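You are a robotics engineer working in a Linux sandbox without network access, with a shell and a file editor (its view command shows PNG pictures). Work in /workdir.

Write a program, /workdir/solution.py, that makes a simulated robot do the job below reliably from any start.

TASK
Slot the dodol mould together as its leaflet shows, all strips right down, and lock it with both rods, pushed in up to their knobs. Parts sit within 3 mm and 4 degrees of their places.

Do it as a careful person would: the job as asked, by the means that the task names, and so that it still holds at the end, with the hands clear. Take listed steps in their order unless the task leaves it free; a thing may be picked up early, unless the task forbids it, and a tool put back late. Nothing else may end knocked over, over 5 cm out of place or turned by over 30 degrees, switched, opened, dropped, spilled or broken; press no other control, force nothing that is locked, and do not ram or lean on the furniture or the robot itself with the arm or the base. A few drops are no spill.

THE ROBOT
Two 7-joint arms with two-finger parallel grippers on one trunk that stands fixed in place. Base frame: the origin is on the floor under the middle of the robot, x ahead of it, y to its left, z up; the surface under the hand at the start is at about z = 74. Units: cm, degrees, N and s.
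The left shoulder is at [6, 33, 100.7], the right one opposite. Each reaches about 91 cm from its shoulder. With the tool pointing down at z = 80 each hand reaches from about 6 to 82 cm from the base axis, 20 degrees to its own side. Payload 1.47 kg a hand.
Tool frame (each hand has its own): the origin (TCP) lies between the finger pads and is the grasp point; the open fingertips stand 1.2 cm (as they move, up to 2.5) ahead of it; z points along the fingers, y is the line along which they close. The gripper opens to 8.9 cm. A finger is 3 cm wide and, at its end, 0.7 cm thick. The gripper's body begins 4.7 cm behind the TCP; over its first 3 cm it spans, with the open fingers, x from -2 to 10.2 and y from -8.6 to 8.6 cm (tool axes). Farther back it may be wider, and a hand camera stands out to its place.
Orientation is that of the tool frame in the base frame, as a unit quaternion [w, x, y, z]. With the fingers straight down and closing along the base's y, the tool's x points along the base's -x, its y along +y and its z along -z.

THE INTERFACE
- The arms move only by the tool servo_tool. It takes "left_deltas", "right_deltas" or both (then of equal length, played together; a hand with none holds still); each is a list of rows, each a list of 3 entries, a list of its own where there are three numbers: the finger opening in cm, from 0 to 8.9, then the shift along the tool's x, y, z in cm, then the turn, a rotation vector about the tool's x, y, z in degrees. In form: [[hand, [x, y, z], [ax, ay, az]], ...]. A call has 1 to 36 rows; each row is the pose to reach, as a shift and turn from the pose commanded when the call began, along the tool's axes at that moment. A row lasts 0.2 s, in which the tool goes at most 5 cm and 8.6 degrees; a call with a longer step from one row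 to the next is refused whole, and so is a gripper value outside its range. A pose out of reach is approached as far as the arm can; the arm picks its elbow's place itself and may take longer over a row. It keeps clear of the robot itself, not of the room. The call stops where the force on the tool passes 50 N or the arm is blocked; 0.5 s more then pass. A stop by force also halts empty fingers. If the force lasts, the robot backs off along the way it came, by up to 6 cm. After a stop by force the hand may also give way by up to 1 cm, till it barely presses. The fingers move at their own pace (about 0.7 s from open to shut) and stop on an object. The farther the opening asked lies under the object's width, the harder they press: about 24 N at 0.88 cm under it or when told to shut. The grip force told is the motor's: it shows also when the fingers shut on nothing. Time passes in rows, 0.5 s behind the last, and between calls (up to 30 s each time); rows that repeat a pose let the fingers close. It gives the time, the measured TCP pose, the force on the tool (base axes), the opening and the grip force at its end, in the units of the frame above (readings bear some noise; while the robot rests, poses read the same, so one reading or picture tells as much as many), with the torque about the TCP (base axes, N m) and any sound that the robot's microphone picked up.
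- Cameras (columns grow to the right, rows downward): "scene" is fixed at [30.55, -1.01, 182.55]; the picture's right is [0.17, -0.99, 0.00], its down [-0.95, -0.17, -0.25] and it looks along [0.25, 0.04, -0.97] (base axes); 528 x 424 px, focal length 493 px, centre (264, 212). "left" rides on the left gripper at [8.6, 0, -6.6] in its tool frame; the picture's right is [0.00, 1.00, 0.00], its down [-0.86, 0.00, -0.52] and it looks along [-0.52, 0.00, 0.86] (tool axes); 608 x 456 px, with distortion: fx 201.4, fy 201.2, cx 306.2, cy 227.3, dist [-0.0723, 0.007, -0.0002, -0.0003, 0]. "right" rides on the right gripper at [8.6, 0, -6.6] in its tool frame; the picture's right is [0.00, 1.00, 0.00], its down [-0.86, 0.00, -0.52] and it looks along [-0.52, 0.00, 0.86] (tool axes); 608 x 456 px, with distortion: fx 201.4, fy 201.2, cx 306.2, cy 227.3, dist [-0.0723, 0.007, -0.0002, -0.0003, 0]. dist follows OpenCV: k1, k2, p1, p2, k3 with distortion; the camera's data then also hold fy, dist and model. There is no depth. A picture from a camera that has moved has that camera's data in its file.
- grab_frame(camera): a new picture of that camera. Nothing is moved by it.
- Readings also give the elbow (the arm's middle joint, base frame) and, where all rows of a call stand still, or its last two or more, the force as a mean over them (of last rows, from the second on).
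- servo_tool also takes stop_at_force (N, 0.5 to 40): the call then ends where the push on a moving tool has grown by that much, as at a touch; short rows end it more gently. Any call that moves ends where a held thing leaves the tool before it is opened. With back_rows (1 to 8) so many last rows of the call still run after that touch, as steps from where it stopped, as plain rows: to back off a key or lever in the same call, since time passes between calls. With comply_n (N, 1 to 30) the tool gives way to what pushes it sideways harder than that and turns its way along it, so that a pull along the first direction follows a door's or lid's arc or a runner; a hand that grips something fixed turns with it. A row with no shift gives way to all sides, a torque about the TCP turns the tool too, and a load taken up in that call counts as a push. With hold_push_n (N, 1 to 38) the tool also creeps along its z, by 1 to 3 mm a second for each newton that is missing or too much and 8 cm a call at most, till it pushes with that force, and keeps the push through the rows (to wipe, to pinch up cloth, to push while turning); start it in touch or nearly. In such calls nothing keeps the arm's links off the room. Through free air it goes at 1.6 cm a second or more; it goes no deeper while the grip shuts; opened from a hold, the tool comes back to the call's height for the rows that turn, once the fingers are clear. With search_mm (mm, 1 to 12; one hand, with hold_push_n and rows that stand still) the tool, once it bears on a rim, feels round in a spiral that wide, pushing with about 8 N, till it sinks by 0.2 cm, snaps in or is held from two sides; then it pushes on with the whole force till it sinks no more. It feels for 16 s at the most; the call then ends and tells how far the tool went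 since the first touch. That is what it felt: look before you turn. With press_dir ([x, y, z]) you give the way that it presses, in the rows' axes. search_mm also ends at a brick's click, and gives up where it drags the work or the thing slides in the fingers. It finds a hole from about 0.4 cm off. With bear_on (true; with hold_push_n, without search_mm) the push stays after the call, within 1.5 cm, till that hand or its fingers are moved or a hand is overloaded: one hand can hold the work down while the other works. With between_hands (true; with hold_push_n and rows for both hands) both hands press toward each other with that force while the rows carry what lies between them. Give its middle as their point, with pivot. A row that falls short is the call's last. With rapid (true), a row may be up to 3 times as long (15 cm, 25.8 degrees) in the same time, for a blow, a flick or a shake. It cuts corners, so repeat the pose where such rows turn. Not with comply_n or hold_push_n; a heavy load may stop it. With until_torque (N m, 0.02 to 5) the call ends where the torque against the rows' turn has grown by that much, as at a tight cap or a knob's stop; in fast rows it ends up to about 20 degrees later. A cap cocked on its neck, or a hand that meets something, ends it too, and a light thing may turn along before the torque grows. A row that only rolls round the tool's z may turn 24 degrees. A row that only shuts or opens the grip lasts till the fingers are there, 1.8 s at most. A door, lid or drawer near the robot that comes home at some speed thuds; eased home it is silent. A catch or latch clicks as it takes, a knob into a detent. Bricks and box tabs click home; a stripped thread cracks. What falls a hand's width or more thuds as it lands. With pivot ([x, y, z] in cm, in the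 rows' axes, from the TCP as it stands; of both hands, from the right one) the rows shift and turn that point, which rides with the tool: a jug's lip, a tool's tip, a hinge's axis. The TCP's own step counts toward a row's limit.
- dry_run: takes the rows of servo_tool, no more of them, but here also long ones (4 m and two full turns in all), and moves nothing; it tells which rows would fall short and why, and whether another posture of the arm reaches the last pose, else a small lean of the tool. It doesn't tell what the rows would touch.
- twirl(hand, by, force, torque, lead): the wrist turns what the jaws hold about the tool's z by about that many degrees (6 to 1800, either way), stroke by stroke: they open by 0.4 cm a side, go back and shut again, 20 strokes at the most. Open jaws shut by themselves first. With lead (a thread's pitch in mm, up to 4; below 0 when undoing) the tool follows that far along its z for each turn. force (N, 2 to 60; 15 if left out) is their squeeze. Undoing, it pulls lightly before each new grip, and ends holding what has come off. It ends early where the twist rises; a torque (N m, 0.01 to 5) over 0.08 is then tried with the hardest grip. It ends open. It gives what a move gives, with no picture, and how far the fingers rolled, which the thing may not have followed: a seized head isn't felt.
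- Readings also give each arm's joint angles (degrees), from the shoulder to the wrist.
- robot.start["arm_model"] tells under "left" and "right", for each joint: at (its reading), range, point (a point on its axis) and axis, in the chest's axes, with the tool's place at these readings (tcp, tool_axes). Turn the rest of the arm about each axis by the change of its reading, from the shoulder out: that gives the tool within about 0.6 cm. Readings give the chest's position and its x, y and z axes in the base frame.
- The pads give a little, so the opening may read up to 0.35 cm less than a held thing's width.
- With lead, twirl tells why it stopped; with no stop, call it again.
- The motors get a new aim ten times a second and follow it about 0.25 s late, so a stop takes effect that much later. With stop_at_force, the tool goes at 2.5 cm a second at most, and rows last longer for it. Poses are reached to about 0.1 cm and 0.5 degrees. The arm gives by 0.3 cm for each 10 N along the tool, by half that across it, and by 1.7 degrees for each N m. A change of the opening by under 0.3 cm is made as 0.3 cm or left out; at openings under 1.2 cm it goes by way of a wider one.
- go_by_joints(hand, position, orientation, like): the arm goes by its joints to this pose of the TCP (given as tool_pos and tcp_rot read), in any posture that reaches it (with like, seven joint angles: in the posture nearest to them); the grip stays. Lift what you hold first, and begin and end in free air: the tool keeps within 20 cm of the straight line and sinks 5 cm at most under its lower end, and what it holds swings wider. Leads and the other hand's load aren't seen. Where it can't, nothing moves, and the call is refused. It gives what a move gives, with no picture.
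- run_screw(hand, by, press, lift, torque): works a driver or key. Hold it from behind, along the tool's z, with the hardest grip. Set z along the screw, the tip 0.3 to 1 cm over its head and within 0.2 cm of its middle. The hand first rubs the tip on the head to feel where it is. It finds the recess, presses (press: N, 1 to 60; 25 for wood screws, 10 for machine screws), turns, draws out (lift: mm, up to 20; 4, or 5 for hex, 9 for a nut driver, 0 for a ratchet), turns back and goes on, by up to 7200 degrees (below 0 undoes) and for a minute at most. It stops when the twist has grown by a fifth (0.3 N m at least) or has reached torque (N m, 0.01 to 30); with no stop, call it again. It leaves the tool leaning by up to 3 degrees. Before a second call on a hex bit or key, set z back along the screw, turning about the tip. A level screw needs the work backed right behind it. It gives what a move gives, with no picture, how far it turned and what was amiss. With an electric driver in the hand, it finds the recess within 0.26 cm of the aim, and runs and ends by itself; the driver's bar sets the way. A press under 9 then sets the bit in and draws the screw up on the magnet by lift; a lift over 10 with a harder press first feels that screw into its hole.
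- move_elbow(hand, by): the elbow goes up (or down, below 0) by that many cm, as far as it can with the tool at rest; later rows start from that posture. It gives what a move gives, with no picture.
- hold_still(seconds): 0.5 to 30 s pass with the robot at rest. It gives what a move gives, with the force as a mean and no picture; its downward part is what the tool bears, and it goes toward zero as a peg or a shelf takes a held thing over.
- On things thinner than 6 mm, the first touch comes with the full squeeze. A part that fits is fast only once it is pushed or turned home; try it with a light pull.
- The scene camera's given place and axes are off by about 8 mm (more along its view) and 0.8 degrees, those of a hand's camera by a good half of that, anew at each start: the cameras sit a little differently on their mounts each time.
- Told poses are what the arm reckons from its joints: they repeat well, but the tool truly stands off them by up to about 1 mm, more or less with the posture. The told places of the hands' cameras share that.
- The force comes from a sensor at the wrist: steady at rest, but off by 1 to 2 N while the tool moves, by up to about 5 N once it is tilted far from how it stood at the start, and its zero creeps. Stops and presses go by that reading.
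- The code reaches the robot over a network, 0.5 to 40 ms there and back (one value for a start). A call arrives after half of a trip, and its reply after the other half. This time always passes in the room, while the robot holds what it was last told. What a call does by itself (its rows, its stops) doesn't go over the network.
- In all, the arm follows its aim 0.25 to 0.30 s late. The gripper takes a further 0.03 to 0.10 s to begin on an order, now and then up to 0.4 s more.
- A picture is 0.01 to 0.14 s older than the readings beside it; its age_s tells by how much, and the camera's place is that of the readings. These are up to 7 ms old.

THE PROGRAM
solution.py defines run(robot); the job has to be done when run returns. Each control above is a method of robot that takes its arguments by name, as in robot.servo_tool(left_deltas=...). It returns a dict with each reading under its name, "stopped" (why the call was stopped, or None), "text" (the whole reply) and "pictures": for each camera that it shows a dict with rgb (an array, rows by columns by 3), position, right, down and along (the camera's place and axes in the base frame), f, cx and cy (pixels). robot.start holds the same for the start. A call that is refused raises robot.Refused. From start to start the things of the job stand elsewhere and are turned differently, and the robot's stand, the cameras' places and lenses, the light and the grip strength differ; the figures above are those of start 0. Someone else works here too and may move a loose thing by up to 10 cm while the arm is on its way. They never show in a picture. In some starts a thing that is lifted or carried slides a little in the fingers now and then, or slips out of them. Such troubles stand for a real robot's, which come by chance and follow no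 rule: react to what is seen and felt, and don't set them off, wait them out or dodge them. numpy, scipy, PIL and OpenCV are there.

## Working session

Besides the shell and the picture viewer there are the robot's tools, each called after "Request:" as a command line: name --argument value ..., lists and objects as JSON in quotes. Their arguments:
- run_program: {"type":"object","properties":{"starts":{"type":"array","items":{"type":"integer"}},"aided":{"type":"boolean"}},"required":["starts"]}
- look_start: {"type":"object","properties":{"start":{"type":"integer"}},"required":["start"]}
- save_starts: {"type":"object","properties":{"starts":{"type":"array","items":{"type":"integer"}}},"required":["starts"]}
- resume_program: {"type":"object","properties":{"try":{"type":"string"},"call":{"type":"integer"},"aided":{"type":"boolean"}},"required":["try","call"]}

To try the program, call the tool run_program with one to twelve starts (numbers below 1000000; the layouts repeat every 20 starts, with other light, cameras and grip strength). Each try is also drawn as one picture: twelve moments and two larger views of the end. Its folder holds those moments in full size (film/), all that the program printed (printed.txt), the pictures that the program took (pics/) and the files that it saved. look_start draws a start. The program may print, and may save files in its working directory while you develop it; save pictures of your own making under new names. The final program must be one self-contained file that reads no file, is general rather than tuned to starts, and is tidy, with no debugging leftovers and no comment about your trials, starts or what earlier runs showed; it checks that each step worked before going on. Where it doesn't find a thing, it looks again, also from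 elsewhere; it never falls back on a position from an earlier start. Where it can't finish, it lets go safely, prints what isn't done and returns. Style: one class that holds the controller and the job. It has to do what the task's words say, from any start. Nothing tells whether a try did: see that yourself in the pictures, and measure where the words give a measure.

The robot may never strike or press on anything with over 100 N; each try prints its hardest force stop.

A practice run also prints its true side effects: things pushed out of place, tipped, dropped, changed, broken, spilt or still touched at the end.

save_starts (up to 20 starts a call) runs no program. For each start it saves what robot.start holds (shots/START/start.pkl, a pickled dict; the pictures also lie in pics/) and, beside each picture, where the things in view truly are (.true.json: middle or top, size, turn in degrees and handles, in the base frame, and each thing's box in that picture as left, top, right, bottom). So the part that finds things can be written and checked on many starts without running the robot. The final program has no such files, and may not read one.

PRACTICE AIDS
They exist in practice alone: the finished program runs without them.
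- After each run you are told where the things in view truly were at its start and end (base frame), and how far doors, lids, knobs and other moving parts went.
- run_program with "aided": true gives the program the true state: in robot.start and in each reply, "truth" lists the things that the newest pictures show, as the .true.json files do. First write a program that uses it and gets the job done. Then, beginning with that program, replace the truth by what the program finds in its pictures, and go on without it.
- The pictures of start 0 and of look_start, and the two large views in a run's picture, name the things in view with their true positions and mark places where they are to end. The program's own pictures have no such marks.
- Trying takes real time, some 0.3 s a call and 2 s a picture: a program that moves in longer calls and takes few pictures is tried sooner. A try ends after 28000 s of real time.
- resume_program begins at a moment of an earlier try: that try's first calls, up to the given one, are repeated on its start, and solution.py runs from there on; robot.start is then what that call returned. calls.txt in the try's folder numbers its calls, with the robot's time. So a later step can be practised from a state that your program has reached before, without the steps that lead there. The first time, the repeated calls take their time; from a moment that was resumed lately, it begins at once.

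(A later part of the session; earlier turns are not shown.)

```bash
cd /workdir && cat src/c_plan.py src/d_job.py src/z_dev.py off.py
```

```text
# ---------------------------------------------------------------- planning

def ways_to_grip(shape):
    """A hand's poses in a part's frame, the best first, with the width that each one spans."""
    rod = shape is LOCKING_ROD
    if rod:
        sides = [(roll, 0, 2 * ROD_RADIUS, (0.9, 0.5, 0.25)) for roll in range(0, 360, 20)]
        spots = [0, 3, -3, 5, -5, 9.5, -9.5]
    else:
        sides = [(roll, STRIP_HEIGHT / 2, shape.width, (1.9, 1.5, 1.1)) for roll in (0, 180)]
        sides += [(roll, shape.width / 2, STRIP_HEIGHT, (shape.width + 0.7, shape.width - 0.1, 0.3))
                  for roll in (90, 270)]
        spots = [x for x in np.arange(-4, 5) * (LONG_WALL_AT + LONG_DIVIDER_AT) / 4
                 if abs(x) < shape.length / 2 - FINGER_HALF_WIDTH]
    ways = []
    for (roll, surface, width, depths), heading, lean in product(sides, (0, 180), (0, 12, 24, 36, 48, -15)):
        hand, rolled = pointing(heading, lean) @ shift(z=-FINGERTIP), turn(x=roll)
        ahead, sine = np.cos(np.radians(heading)), np.sin(np.radians(abs(lean)))
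        for (rank, depth), x in product(enumerate(depths), spots):
            if lean == 0 or depth > FINGER_HALF_WIDTH * sine:
                tip = x + ahead * (depth + FINGER_HALF_WIDTH * sine) * np.tan(np.radians(lean)) / 2
                ways.append((abs(x) / 7 + abs(lean) / 50 + rank / 2, width,
                             rolled @ shift(tip, 0, surface - depth) @ hand))
        if rod and heading == 0 and 0 <= lean <= 36:
            tip = KNOB - ROD / 2 - 0.3 - FINGER_HALF_WIDTH * np.cos(np.radians(lean))
            ways.append((2 + lean / 50, 2 * KNOB_RADIUS, rolled @ shift(tip, 0, -1.0) @ hand))
    costs, widths, grips = map(np.array, zip(*sorted(ways, key=lambda way: way[0])))
    return Record(costs=costs, widths=widths, grips=grips)


def seats():
    """Each part's shape and its pose on the base, in the leaflet's order."""
    middle = FLOOR + STRIP_HEIGHT / 2
    lengthways = [(LONG_WALL, LONG_WALL_AT), (LONG_WALL, -LONG_WALL_AT),
                  (LONG_DIVIDER, LONG_DIVIDER_AT), (LONG_DIVIDER, -LONG_DIVIDER_AT)]
    crossways = [(SHORT_WALL, SHORT_WALL_AT), (SHORT_WALL, -SHORT_WALL_AT), (SHORT_DIVIDER, SHORT_DIVIDER_AT),
                 (SHORT_DIVIDER, 0), (SHORT_DIVIDER, -SHORT_DIVIDER_AT)]
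    places = [(shape, shift(x, 0, middle) @ turn(z=90)) for shape, x in lengthways]
    places += [(shape, shift(0, y, middle)) for shape, y in crossways]
    places += [(LOCKING_ROD, shift(x, ROD / 2 - KNOB - POST_OUTER, HOLE_HEIGHT) @ turn(z=90))
               for x in (LONG_WALL_AT, -LONG_WALL_AT)]
    return [Record(shape=shape, seat=seat, pose=None) for shape, seat in places]


def alike(shape):
    """The turns that leave a part looking the same."""
    if shape is LOCKING_ROD:
        return np.array([turn(x=angle) for angle in range(0, 360, 10)])
    return np.array([turn(), turn(z=180)])


def way_in(shape):
    """Where a part starts on its way into its seat, as a shift in the seat's frame."""
    return shift(x=KNOB - ROD - 1.5) if shape is LOCKING_ROD else shift(z=POST_TOP - FLOOR + 0.8)


def ends(shape):
    return np.array([[-shape.length / 2, 0, 0], [shape.length / 2, 0, 0]])


def upright(tools):
    """The angle between the fingers of a hand and straight down."""
    return np.degrees(np.arccos(np.clip(-tools[..., 2, 2], -1, 1)))


def arm_balls(hand, tool):
    """The middles of balls that cover an arm from its gripper to its elbow."""
    arm = posture(hand, tool)
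    return np.vstack([carry(tool, [[0, 0, -18], [0, 0, -WRIST_TO_TCP]]), np.linspace(arm.wrist, arm.elbow, 4)])


def arm_gap(hand, tool, other_tool):
    """The gap between the two arms, their grippers left out."""
    mine, others = arm_balls(hand, tool), arm_balls(OTHER[hand], other_tool)
    return np.linalg.norm(mine[:, None] - others, axis=2).min() - 2 * ARM_RADIUS


def glide(start, goal, swing=None, bulge=(0, 0, 0), stride=4.2):
    """Even steps from one pose to another. The heading turns the way that is nearest to `swing`."""
    (heading, tilt), (last_heading, last_tilt) = split_heading(start), split_heading(goal)
    change = (swing or 0) + wrap(last_heading - heading - (swing or 0))
    way = goal[:3, 3] - start[:3, 3]
    count = int(max((np.linalg.norm(way) + 4 * np.linalg.norm(bulge)) / stride,
                    (abs(change) + np.linalg.norm(last_tilt - tilt)) / 7.8)) + 1
    return [shift(*(start[:3, 3] + u * way + 4 * u * (1 - u) * np.array(bulge))) @ turn(z=heading + u * change)
            @ turn(*(tilt + u * (last_tilt - tilt))) @ turn(x=180) for u in np.arange(1, count + 1) / count]


def patch(pose, half_x, half_y, height):
    """A grid of points on a level rectangle."""
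    return carry(pose, list(product(np.linspace(-half_x, half_x, 15), np.linspace(-half_y, half_y, 15), [height])))


class MouldAssembly:
    """The robot's controller and the job."""

    def __init__(self, robot):
        self.robot, self.reading = robot, robot.start
        self.aim = {hand: self.tool(hand) for hand in HANDS}
        self.opening = dict.fromkeys(HANDS, WIDE_OPEN)
        self.held = dict.fromkeys(HANDS)
        self.mount = dict.fromkeys(HANDS, np.eye(4))
        self.camera = {hand: inv(self.tool(hand)) @ camera_pose(robot.start["pictures"][hand]) for hand in HANDS}
        self.plate, self.base, self.backdrop = {}, None, None
        self.seats, self.loose, self.boards = seats(), [], []
        self.ways = {shape: ways_to_grip(shape) for shape in {seat.shape for seat in self.seats}}

    # ------------------------------------------------------------ moving

    def tool(self, hand):
        pose = shift(*self.reading[hand + "_tool_pos"])
        pose[:3, :3] = Rotation.from_quat(np.roll(self.reading[hand + "_tcp_rot"], -1)).as_matrix()
        return pose

    def gap(self, hand):
        return self.reading[hand + "_finger_gap"]

    def play(self, hand, path, **options):
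        """Run a hand through a list of poses. Tells whether it was stopped on the way."""
        for first in range(0, len(path), 21):
            poses = path[first:first + 21]
            steps = [untwist(inv(self.aim[hand]) @ pose).tolist() for pose in poses]
            rows = [[float(self.opening[hand]), step[:3], step[3:]] for step in steps]
            self.reading = self.robot.servo_tool(**{hand + "_deltas": rows}, **options)
            lag = untwist(inv(poses[-1]) @ self.tool(hand))
            astray = self.reading["stopped"] or np.linalg.norm(lag[:3]) > 0.5 or np.linalg.norm(lag[3:]) > 1.5
            self.aim[hand] = self.tool(hand) if astray else poses[-1]
            if astray: log('   astray', hand, lag, self.reading["stopped"], self.reading[hand + "_joint angles"], self.gap(hand))  #DEV
            self.check_loads()
            if self.reading["stopped"]:
                return True
        return False

    def check_loads(self):
        for hand, load in self.held.items():
            if load and self.gap(hand) < max(load.gap - 0.5, 0.6 * load.gap - 0.05):
                self.held[hand] = None
                raise Setback(f"a {load.shape.name} slipped out of the fingers")

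    def go(self, hand, goal):
        """Move straight to a pose nearby."""
        if self.play(hand, glide(self.aim[hand], goal, stride=2.5) + [goal]):
            raise Setback(f"the {hand} hand was stopped: {self.reading['stopped']}")

    def feel(self, hand, goal, force):
        """Move straight toward a pose until something is touched. Tells whether it was."""
        return self.play(hand, glide(self.aim[hand], goal, stride=0.3), stop_at_force=force)

    def set_fingers(self, hand, opening):
        self.opening[hand] = opening
        self.play(hand, [self.aim[hand]] * 2)

    def solids(self, hand, tool):
        """The boxes of a hand and of what it holds, for the hand in a given pose."""
        load = self.held[hand]
        if load:
            return [(tool, hand_boxes(load.gap)), (tool @ load.place, load.shape.boxes)]
        return [(tool, hand_boxes(self.opening[hand]))]

    def lowest(self, hand, tool):
        return min(carry(pose, corners(boxes))[:, 2].min() for pose, boxes in self.solids(hand, tool))

    def room(self, hand, tool):
        """The least gap from a hand in this pose to the other arm and to what stands behind the work."""
        other = OTHER[hand]
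        others = self.solids(other, self.tool(other)) + ([(np.eye(4), self.backdrop)] if self.base else [])
        return min(arm_gap(hand, tool, self.tool(other)),
                   *(clearance(*mine, *theirs).min() for mine in self.solids(hand, tool) for theirs in others))

    def route(self, hand, goal):
        """A path up, over everything on the table and down again, or None if there is no room."""
        start = self.aim[hand]
        roll = SIDE[hand] * self.reading[hand + "_joint angles"][6]
        swing = posture(hand, goal).roll - roll
        over_start, over_goal = (shift(z=max(SAFE_HEIGHT - self.lowest(hand, pose), 0)) @ pose for pose in (start, goal))
        needed = min(1.5, self.room(hand, start) - 0.3, self.room(hand, goal) - 0.3)
        for back, aside in product((0, 8, 16), (0, 10)):
            across = glide(over_start, over_goal, swing, (-back, SIDE[hand] * aside, 0))
            sag = max(SAFE_HEIGHT - 1 - self.lowest(hand, pose) for pose in across)
            if sag > 0:
                across = glide(over_start, over_goal, swing, (-back, SIDE[hand] * aside, 1.5 * sag))
            path = glide(start, over_start, stride=2.5) + across + glide(over_goal, goal, stride=2.5)
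            if all(self.room(hand, pose) > needed for pose in path):
                return path
        return None

    def travel(self, hand, goal):
        """Bring a hand to a pose anywhere, with the other one making way if it must."""
        other = OTHER[hand]
        for attempt in range(3):
            path = self.route(hand, goal) if self.held[other] or self.room(hand, goal) > 1.5 else None
            if not path and not self.held[other]:
                self.follow(other, self.route(other, self.rest(other)))
                path = self.route(hand, goal)
            self.follow(hand, path)
            lag = untwist(inv(goal) @ self.tool(hand))
            if np.linalg.norm(lag[:3]) < 0.5 and np.linalg.norm(lag[3:]) < 1.5:
                return
            if attempt:
                self.unwind(hand)
        raise Setback(f"the {hand} arm did not reach its pose")

    def follow(self, hand, path):
        if not path:
            raise Setback(f"there is no room for the {hand} arm to move")
        if self.play(hand, path + [path[-1]]):
            raise Setback(f"the {hand} arm was stopped: {self.reading['stopped']}")

    def rest(self, hand):
        return shift(42, SIDE[hand] * 38, 103) @ pointing(0, 10)

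    def unwind(self, hand):
        """Bring an arm that has wound itself up back to its plain posture."""
        log('UNWIND', hand, self.reading[hand + "_joint angles"])  #DEV
        self.play(hand, glide(self.aim[hand], shift(z=max(104 - self.aim[hand][2, 3], 0)) @ self.aim[hand]))
        rest = self.rest(hand)
        try:
            self.reading = self.robot.go_by_joints(
                hand=hand, position=rest[:3, 3].tolist(), like=[0, -30, 0, 140, 0, 65, 0],
                orientation=np.roll(Rotation.from_matrix(rest[:3, :3]).as_quat(), 1).tolist())
        except self.robot.Refused as refusal:
            raise Setback(f"the {hand} arm is stuck") from refusal
        self.aim[hand] = self.tool(hand)

    # ------------------------------------------------------------ looking

    def placed(self):
        return [seat for seat in self.seats if seat.pose is not None]

    def things(self, but=None):
        """Everything on the table whose place is known."""
        return [thing for thing in [self.base] + self.placed() + self.loose + self.boards if thing is not but]

    def snap(self, hand):
        picture = self.robot.grab_frame(camera=hand)["pictures"][hand]
        margin = 0.15 if self.plate else 0.7
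        hands = [(self.tool(hand), hand_boxes(self.gap(hand))[:-1], margin),
                 (self.tool(OTHER[hand]), hand_boxes(self.gap(OTHER[hand])), margin + 0.2)]
        view = View(picture, hand, self.mount[hand], hands)
        if self.plate:
            view.sort_colours(self.plate[hand])
        keep(self, view)  #DEV
        return view

    def vantage(self, hand, points, eyes, worth, like=None):
        """A hand's pose that puts its camera at one of the eyes, with all the points in sight."""
        turns = np.array([pointing(heading, lean) for heading in range(0, 360, 15) for lean in (0, 15, 30, 45)])
        tools = np.repeat(turns[None], len(eyes), 0)
        tools[..., :3, 3] = np.asarray(eyes)[:, None] - turns[:, :3, :3] @ self.camera[hand][:3, 3]
        cameras = tools @ self.camera[hand]
        rays = (points - cameras[..., None, :3, 3]) @ cameras[..., :3, :3]
        x, y = np.moveaxis(rays[..., :2] / np.maximum(rays[..., 2:], 0.1), -1, 0)
        framed = (np.abs(x) < 1.35) & (y > -1.0) & (y < np.where(np.abs(x) < 0.3, 0.6, 0.1))
        like = self.aim[hand] if like is None else like
        turning = np.arccos(np.clip((np.einsum("nij,ij->n", turns[:, :3, :3], like[:3, :3]) - 1) / 2, -1, 1))
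        ease = comfort(hand, tools)
        merits = np.reshape(worth, (-1, 1)) + 2 * framed.mean(-1) + 0.2 * ease - 0.15 * turning
        order = np.argsort(-np.where(ease > 0, merits, -99), axis=None)[:min(np.sum(ease > 0), 2500)]
        blockers = self.solids(OTHER[hand], self.tool(OTHER[hand]))[:1] * bool(self.held[OTHER[hand]])
        best, best_merit = None, -99
        for tool, eye, merit in zip(*(a[order] for a in (
                tools.reshape(-1, 4, 4), cameras[..., :3, 3].reshape(-1, 3), merits.ravel()))):
            if merit <= best_merit:
                break
            merit -= sum(2 * hidden(eye, points, pose, boxes, 0.3).mean() for pose, boxes in blockers)
            if merit > best_merit and self.lowest(hand, tool) > SAFE_HEIGHT - 0.5 and self.has_room(hand, tool):
                best, best_merit = tool, merit
        if best is None:
            raise Setback(f"the {hand} hand has nowhere to look from")
        return best

    def has_room(self, hand, tool):
        if self.held[OTHER[hand]]:
            return self.room(hand, tool) > 2.5
        return clearance(tool, hand_boxes(WIDE_OPEN), np.eye(4), self.backdrop).min() > 1

    def look(self, hand, points, eye, like=None):
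        """Take a picture of some points from a place, or from as near to it as the arm gets."""
        offsets = np.array(list(product((0, -4, -8, -14, 4), (0, 5, -5, 10, -10), (0, 4))))
        self.opening[hand] = WIDE_OPEN
        self.travel(hand, self.vantage(hand, points, eye + offsets, -np.linalg.norm(offsets, axis=1) / 20, like))
        return self.snap(hand)

    def watch(self, hand, points, across):
        """Take a picture of some points from close by, looking along a direction as well as can be."""
        middle = points.mean(0)
        eyes = np.array([middle + distance * (turn(z=around) @ turn(y=-up))[:3, 0] for around in range(0, 360, 20)
                         for up in (25, 35, 45, 60, 80) for distance in (13, 17, 22, 28)])
        rays = points - eyes[:, None]
        worth = np.mean(np.abs(unit(rays) @ across) * 20 / np.linalg.norm(rays, axis=2), axis=1)
        self.opening[hand] = WIDE_OPEN
        self.travel(hand, self.vantage(hand, points, eyes, worth))
        return self.snap(hand)

    def move_base(self, pose):
        self.base.pose = pose
        for seat in self.placed():
            seat.pose = pose @ seat.seat

    def follow_base(self, views, things=()):
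        """Measure the base afresh, and put each view in its exact place against it."""
        around = self.placed() + list(things)
        found = measure(BASE, self.base.pose, views, [0.5, 0.5, 0.02, 0.02, 0.02, 1], around)
        log('   base', found.count, '%.2f' % found.share, untwist(inv(self.base.pose) @ found.pose))  #DEV
        if not found.sure:
            raise Setback("the base is not where it was")
        self.move_base(found.pose)
        for view in views:
            own = measure(BASE, found.pose, [view], [0.08, 0.08, 0.08, 0.15, 0.15, 0.15], around, 1)
            log('    view', view.hand, own.count, '%.2f' % own.share, untwist(inv(found.pose) @ own.pose))  #DEV
            if own.sure:
                view.pose = found.pose @ inv(own.pose) @ view.pose

    def find_base(self):
        """Find the base, and use it to calibrate the hands' cameras."""
        middle, views = np.array([62, 0, TABLE]), []
        for ahead, aside, hand in product((44, 54, 36), (22, 36), HANDS):
            self.travel(hand, shift(ahead, SIDE[hand] * aside, 101) @ pointing(0, 22))
            views.append(self.snap(hand))
            views[-1].sort_colours(views[-1].shade(patch(shift(*middle), 20, 45, 0)) + PLATE_OVER_TABLE)
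            found = find([BASE], 1, views[-1:], middle, [])
            if found:
                break
        else:
            raise Setback("the base was not found")
        self.base = Record(shape=BASE, pose=shift(*found[0].pose[:2, 3], TABLE) @ turn(z=bearing(found[0].pose[:, 0])))
        if self.base.pose[0, 0] < 0:
            self.base.pose = self.base.pose @ turn(z=180)
        middle = self.base.pose[:3, 3]
        self.backdrop = middle + np.array([span((18, 60), (-90, 90), (0, 8)), span((21, 60), (-90, 90), (0, 30))])
        outline = carry(self.base.pose, list(product((-8, 8), (-12, 12), [4])))
        for hand in HANDS:
            outward = bearing(middle - SHOULDER[hand])
            for roll, lean, eye in ((-70, 15, (-3, 6, 24)), (0, 30, (-6, 0, 22)), (70, 15, (0, -3, 24))):
                views.append(self.look(hand, outline, middle + np.multiply(eye, [1, SIDE[hand], 1]),
                                       pointing(outward + SIDE[hand] * roll, lean)))
        pose, self.mount = calibrate(views, self.base.pose)
        for view in views:
            view.pose = view.told @ self.mount[view.hand]
        self.plate = {hand: np.median([view.shade(patch(pose, 8, 8, FLOOR)) for view in views[-6:] if view.hand == hand], 0)
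                      for hand in HANDS}
        self.base.pose = pose
        log('calibrated', untwist(pose), [untwist(m) for m in self.mount.values()])  #DEV

    def survey(self, step=0):
        """Look over the whole table, and find all that is not yet in its seat."""
        middle, views = self.base.pose[:3, 3], []
        for hand in HANDS:
            for aside, ahead in ((8, 3), (22, -7), (35, 3), (49, -5)):
                spot = shift(*middle) @ shift(step * (-1) ** step * 2, SIDE[hand] * (aside + 3 * step))
                views.append(self.look(hand, carry(spot, list(product((-13, 12), (-8, 8), [2]))),
                                       carry(spot, [ahead, 0, 26 + step]), pointing(0, 20)))
        found = measure(BASE, self.base.pose, views, [0.5, 0.5, 0.02, 0.02, 0.02, 1], self.placed())
        for found in [found] if found.sure else find([BASE], 1, views, middle, []):
            turned = found.pose[:3, 0] @ self.base.pose[:3, 0] < 0
            self.move_base(found.pose @ turn(z=180 * turned))
        self.loose, self.boards = [], []
        for shapes in ([LONG_WALL, SHORT_WALL], [LONG_DIVIDER, SHORT_DIVIDER], [LOCKING_ROD]):
            number = sum(seat.shape in shapes and seat.pose is None for seat in self.seats)
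            self.loose += find(shapes, number, views, middle, self.things()) if number else []
        for board in BOARDS:
            self.boards += find([board], 1, views, middle, self.things())
        for part in self.loose:
            part.pose = fit(part.shape, part.pose, views, [0.3, 0.3, 0.3, 8, 1, 1], self.things(but=part)).pose
        report(self, 'survey', self.things())  #DEV
        return views

    def run(self):
        self.find_base()
        self.survey()


def run(robot):
    MouldAssembly(robot).run()


# ---- development hooks
import pickle, time
np.set_printoptions(precision=2, suppress=True, linewidth=200)
_LOG = open('log.txt', 'w'); _VIEWS = []; _JOB = []
NM = {'mould base': BASE, 'long mould wall': LONG_WALL, 'long divider': LONG_DIVIDER, 'short mould wall': SHORT_WALL,
      'short divider': SHORT_DIVIDER, 'locking rod': LOCKING_ROD, 'mould rod board': BOARDS[0], 'mould strip board': BOARDS[1]}
def log(*a):
    print('%5.1f' % (_JOB[0].reading['time_s'] if _JOB else 0), *a, file=_LOG, flush=True)
def DEBUG(tries): pass
def keep(job, view):
    p = dict(view.lens); p['rgb'] = cv2.imencode('.png', p['rgb'])[1]
    _VIEWS.append(dict(hand=view.hand, pic=p, hands=view.hands, mount=job.mount[view.hand], plate=job.plate.get(view.hand),
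                       things=[(t.shape.name, t.pose) for t in job.things()] if job.base else [], time=job.reading['time_s'],
                       held={h: (l.shape.name, job.tool(h) @ l.place) for h, l in job.held.items() if l}, truth=job.robot.truth))
    log('  pic', len(_VIEWS) - 1, view.hand, np.round(job.reading[view.hand + '_joint angles']).astype(int))
def report(job, tag, things):
    for t in things:
        c = [(np.linalg.norm(t.pose[:2, 3] - x['centre'][:2]), x) for x in job.robot.seen.values() if NM[x['name']] is t.shape]
        x = min(c, key=lambda a: a[0])[1] if c else None
        e = t.pose[:3, 3] - x['centre'] if x else np.zeros(3); tl = np.degrees(np.arccos(np.clip(t.pose[2, 2], -1, 1)))
        if t.shape.colour is None: e[2] = 0
        bad = x and (np.abs(e).max() > .17 or t.shape is not LOCKING_ROD and abs(tl - x['tilt']) > 3)
        log(' ', tag, t.shape.name, t.pose[:3, 3], 'yaw %.1f tilt %.0f' % (bearing(t.pose[:, 0]), tl), 'share %.2f' % getattr(t, 'share', 0), ('BAD %s tilt %s' % (e, x['tilt'])) if bad else '')
class Spy:
    def __init__(self, robot): self.robot = robot; self.start = robot.start; self.Refused = robot.Refused; self.truth = None; self.seen = {}
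    def __getattr__(self, name):
        def call(**kw):
            r = getattr(self.robot, name)(**kw)
            if name == 'grab_frame' and 'truth' in r:
                self.truth = r['truth']; self.seen.update({tuple(t['centre']): t for t in r['truth'] if t['name'] in NM})
            return r
        return call
def run(robot):
    job = MouldAssembly(Spy(robot)); _JOB.append(job); t0 = time.process_time()
    try: job.run()
    finally:
        log('cpu %.0f' % (time.process_time() - t0)); pickle.dump(_VIEWS, open('views.pkl', 'wb'))
# offline helpers
import pickle,time,sys,glob
exec(''.join(open(f).read() for f in sorted(glob.glob('/workdir/src/[a-c]_*.py'))))
np.set_printoptions(precision=2,suppress=True,linewidth=180)
NM={'mould base':BASE,'long mould wall':LONG_WALL,'long divider':LONG_DIVIDER,'short mould wall':SHORT_WALL,'short divider':SHORT_DIVIDER,'locking rod':LOCKING_ROD,'mould rod board':BOARDS[0],'mould strip board':BOARDS[1]}
def toolof(r,h):
    T=shift(*r[h+'_tool_pos']);T[:3,:3]=Rotation.from_quat(np.roll(r[h+'_tcp_rot'],-1)).as_matrix();return T
def thing(t):
    s=NM[t['name']];c=list(t['centre']);yaw=t['yaw']
    if s is BASE or s in BOARDS: c[2]=74;yaw+=90
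    if s is LOCKING_ROD: yaw+=180
    return Record(shape=s,pose=shift(*c)@turn(z=yaw)@turn(x=t['tilt']),tilt=t['tilt'])
def load(run):
    L=pickle.load(open(f'/workdir/runs/{run}/log.pkl','rb'));V=[];T={}
    for v in L:
        p=dict(v['pic']);p['rgb']=cv2.imdecode(p['rgb'],1);h=v['hand'];r=v['last']
        hands=[(toolof(r,k),hand_boxes(r[k+'_finger_gap'])[:-1 if k==h else None],.5) for k in HANDS]
        w=View(p,h,np.eye(4),hands);w.tag=v['tag'];V.append(w)
        for t in v['truth']:
            if t['name'] in NM:T[tuple(t['centre'])]=t
    return V,[thing(t) for t in T.values()]
def draw(view,things,others=(),sc=2):
    im=cv2.resize(view.lens['rgb'][...,::-1],None,fx=sc,fy=sc,interpolation=cv2.INTER_CUBIC)
    for t in things:
        eye=carry(inv(t.pose),view.pose[:3,3]);p=rod_outline(eye)[0] if t.shape is LOCKING_ROD else t.shape.points
        ok=view.sees(carry(t.pose,p),[o for o in list(things)+list(others) if o is not t])
        if t.shape is not LOCKING_ROD: ok&=~hidden(eye,p+.4*unit(eye-p),np.eye(4),t.shape.boxes,.025)
        for u in view.project(carry(t.pose,p[ok]))[0]:cv2.circle(im,tuple(int(a) for a in (u*sc+(sc-1)/2)*8),9,(0,255,0),-1,cv2.LINE_AA,3)
    return im
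SH={s.name:s for s in NM.values()}
def views(run):
    run=glob.glob(f'/workdir/runs/{run}*')[0];V=[]
    for v in pickle.load(open(run+'/views.pkl','rb')):
        p=dict(v['pic']);p['rgb']=cv2.imdecode(p['rgb'],1);w=View(p,v['hand'],v['mount'],v['hands']);w.d=v
        if v['plate'] is not None:w.sort_colours(v['plate'])
        w.things=[Record(shape=SH[n],pose=P) for n,P in v['things']];w.held=[Record(shape=SH[n],pose=P) for n,P in v['held'].values()];V.append(w)
    return V
```

Request:
look_start --start 0

```text
time_s: 0.0
left_tool_pos: [40.36, 22.61, 107.26]
left_tcp_rot: [-0.001, -0.001, 1.0, -0.002]
left_wrist_force: [0.0, 0.0, 0.0]
left_wrist_torque: [0.0, 0.0, 0.0]
left_finger_gap: 8.89
left_gripper_force: 0.0
left_joint angles: [36.5, -24.3, -15.7, 122.2, -6.3, 81.4, -156.9]
left_elbow: [0.81, 38.59, 129.49]
right_tool_pos: [36.12, -15.09, 109.1]
right_tcp_rot: [0.0, 0.0, 1.0, 0.001]
right_wrist_force: [0.0, 0.0, 0.0]
right_wrist_torque: [0.0, 0.0, 0.0]
right_finger_gap: 8.89
right_gripper_force: 0.0
right_joint angles: [58.3, -26.8, -21.0, 120.2, -9.3, 85.1, -139.8]
right_elbow: [3.01, -41.51, 129.09]
chest position: [0.01, 0.01, 100.68]
chest axes: [[1.0, 0.0004, 0.0], [-0.0004, 1.0, 0.0], [0.0, 0.0, 1.0]]
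pictures: runs/011_start0/pics/000_scene.png, runs/011_start0/pics/000_right.png, runs/011_start0/pics/000_left.png
```

```bash
cd /workdir && ls runs shots start0/pics && cat show.py && cat exp.py | head -60 && ls runs/009_start17 && cat runs/009_start17/log.txt | tail -40
```

```text
runs:
002_start5
003_start5
004_start7
005_start7
006_start0
006_start11
006_start13
006_start17
007_start13
008_start13
009_start11
009_start17
010_start13
011_start0

shots:
0
1
10
11
12
13
14
15
16
17
18
19
2
3
4
5
6
7
8
9

start0/pics:
000_left.json
000_left.png
000_right.json
000_right.png
000_scene.json
000_scene.png
import sys,cv2,numpy as np
# show.py out cols scale x0,y0,x1,y1 files...
out,cols,sc,crop=sys.argv[1],int(sys.argv[2]),float(sys.argv[3]),sys.argv[4]
ims=[]
for f in sys.argv[5:]:
    im=cv2.imread(f)
    if crop!='-':
        x0,y0,x1,y1=map(int,crop.split(',')); im=im[y0:y1,x0:x1]
    im=cv2.resize(im,None,fx=sc,fy=sc,interpolation=cv2.INTER_CUBIC if sc>1 else cv2.INTER_AREA)
    cv2.putText(im,f.split('/')[-1][:-4],(3,14),0,0.5,(0,255,0),1)
    ims.append(im)
H=max(i.shape[0] for i in ims);W=max(i.shape[1] for i in ims)
ims=[cv2.copyMakeBorder(i,0,H-i.shape[0],0,W-i.shape[1],0) for i in ims]
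while len(ims)%cols: ims.append(ims[0]*0)
cv2.imwrite(out,np.vstack([np.hstack(ims[i:i+cols]) for i in range(0,len(ims),cols)]))
def run(robot):
    job=MouldAssembly(Spy(robot));_JOB.append(job)
    for h in HANDS: job.travel(h,job.rest(h))
    rng=np.random.default_rng(3);n=0
    while n<26:
        A=shift(55,2,95)@turn(z=rng.uniform(-120,120))@turn(x=rng.uniform(-45,45))@pointing(0,rng.uniform(0,40))
        B=shift(55,2,95)@turn(z=rng.uniform(-120,120))@turn(x=rng.uniform(-45,45))@pointing(0,rng.uniform(0,40))
        d=unit(np.array([rng.uniform(-1,1),-1,rng.uniform(0,.5)]))
        if min(comfort('left',A),comfort('right',B),comfort('right',shift(*(d*28))@B))<.2:continue
        for h in HANDS: job.opening[h]=[8.9,2.0][n%2]
        try:
            job.travel('left',A);job.travel('right',shift(*(d*28))@B)
        except Setback as e: log('skip',e);continue
        n+=1;g=hand_boxes(job.opening['left']);k=28
        while k>0 and clearance(A,g,shift(*(d*k))@B,g).min()>.6:k-=.25
        path=glide(job.aim['right'],shift(*(d*k))@B,stride=1.5)
        rows=[[job.opening['right'],s[:3],s[3:]] for s in (untwist(inv(job.aim['right'])@p).tolist() for p in path)]
        txt=robot.dry_run(right_deltas=rows)['text']
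        job.play('right',path,stop_at_force=8);T=job.tool('right');c=clearance(T,g,A,g);c2=clearance(A,g,T,g)
        sk=lambda h,t:np.vstack([np.linspace(job.reading[h+'_elbow'],posture(h,t).wrist,8),np.linspace(carry(t,[0,0,-24.7]),t[:3,3],8)])
        D=np.linalg.norm(sk('left',A)[:,None]-sk('right',T),axis=2)
        log('RES open %.0f short %.1f box %.1f (%d,%d) arm %.1f skel %.1f %s stop %s'%(job.opening['left'],np.linalg.norm(T[:3,3]-path[-1][:3,3]),c.min(),c.argmin(),c2.argmin(),arm_gap('left',A,T),D.min(),np.array(np.unravel_index(D.argmin(),D.shape)),job.reading['stopped']),txt[:330] if n<5 else '')
        job.play('right',glide(job.aim['right'],shift(*(d*28))@B));job.travel('right',job.rest('right'))
calls.txt
film
film.png
log.txt
pics
printed.txt
solution.py
views.pkl
  7.1   pic 0 left [  5 -32  13 146   0  44  17]
 12.7   pic 1 left [   7   51   -6   57   31   87 -123]
 17.5   pic 2 left [ 61  22 -38 107  11  42  20]
 19.9   pic 3 left [ 72  46 -50  92  10  42  60]
 28.2   pic 4 right [ 62  42 -56  90  70  65 -90]
 31.4   pic 5 right [ 83  57 -72  82  56  65  -6]
 34.2   pic 6 right [ 79  78 -80  56  49  72  59]
 34.2 calibrated [68.64  8.07 74.04 -0.04  0.06  5.08] [array([ 0.12, -0.06,  0.18, -0.44, -0.21, -0.04]), array([-0.16,  0.64,  0.8 , -0.19, -0.01,  0.21])]
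 41.8   pic 7 left [ 145  -39 -115  100  -50   56   48]
 44.6   pic 8 left [ 137  -16 -120  123  -58   48  100]
 47.4   pic 9 left [ 113  -37 -112  105  -43   50   17]
 50.3   pic 10 left [  89  -64 -100   95  -40   59  -55]
 53.7   pic 11 right [ 73  54 -66  80  48  62   7]
 56.2   pic 12 right [101  60 -84 116  50  45  28]
 58.7   pic 13 right [ 65  39 -71 106  47  52 -23]
 61.5   pic 14 right [  32   24  -58  115   62   57 -104]
 61.5   survey base [68.64  8.09 74.11] yaw 5.1 tilt 0 share 0.00 
 61.5   survey long wall [68.98 43.34 76.97] yaw 0.1 tilt 0 share 0.59 
 61.5   survey long wall [68.99 38.83 76.99] yaw -0.0 tilt 0 share 0.58 
 61.5   survey short wall [ 67.75 -17.82  76.99] yaw 0.5 tilt 1 share 0.53 
 61.5   survey short wall [ 67.83 -27.05  76.96] yaw 0.4 tilt 0 share 0.57 
 61.5   survey long divider [69.01 34.85 77.03] yaw 0.0 tilt 0 share 0.64 
 61.5   survey long divider [68.97 47.84 76.99] yaw 0.1 tilt 1 share 0.62 
 61.5   survey short divider [ 67.87 -31.66  76.95] yaw 0.4 tilt 0 share 0.60 
 61.5   survey short divider [ 67.68 -13.26  77.02] yaw 0.6 tilt 1 share 0.56 
 61.5   survey short divider [ 67.79 -22.06  76.87] yaw 0.4 tilt 11 share 0.44 BAD [ 0.09  0.34 -0.03] tilt 0
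 61.5   survey rod [69.1  30.64 75.71] yaw 0.3 tilt 0 share 0.50 
 61.5   survey rod [69.11 26.75 75.83] yaw -0.3 tilt 0 share 0.49 BAD [ 0.01 -0.15  0.23] tilt 0
 61.5   survey rod board [69.04 37.35 74.15] yaw 0.1 tilt 0 share 0.41 
 61.5 cpu 22
```

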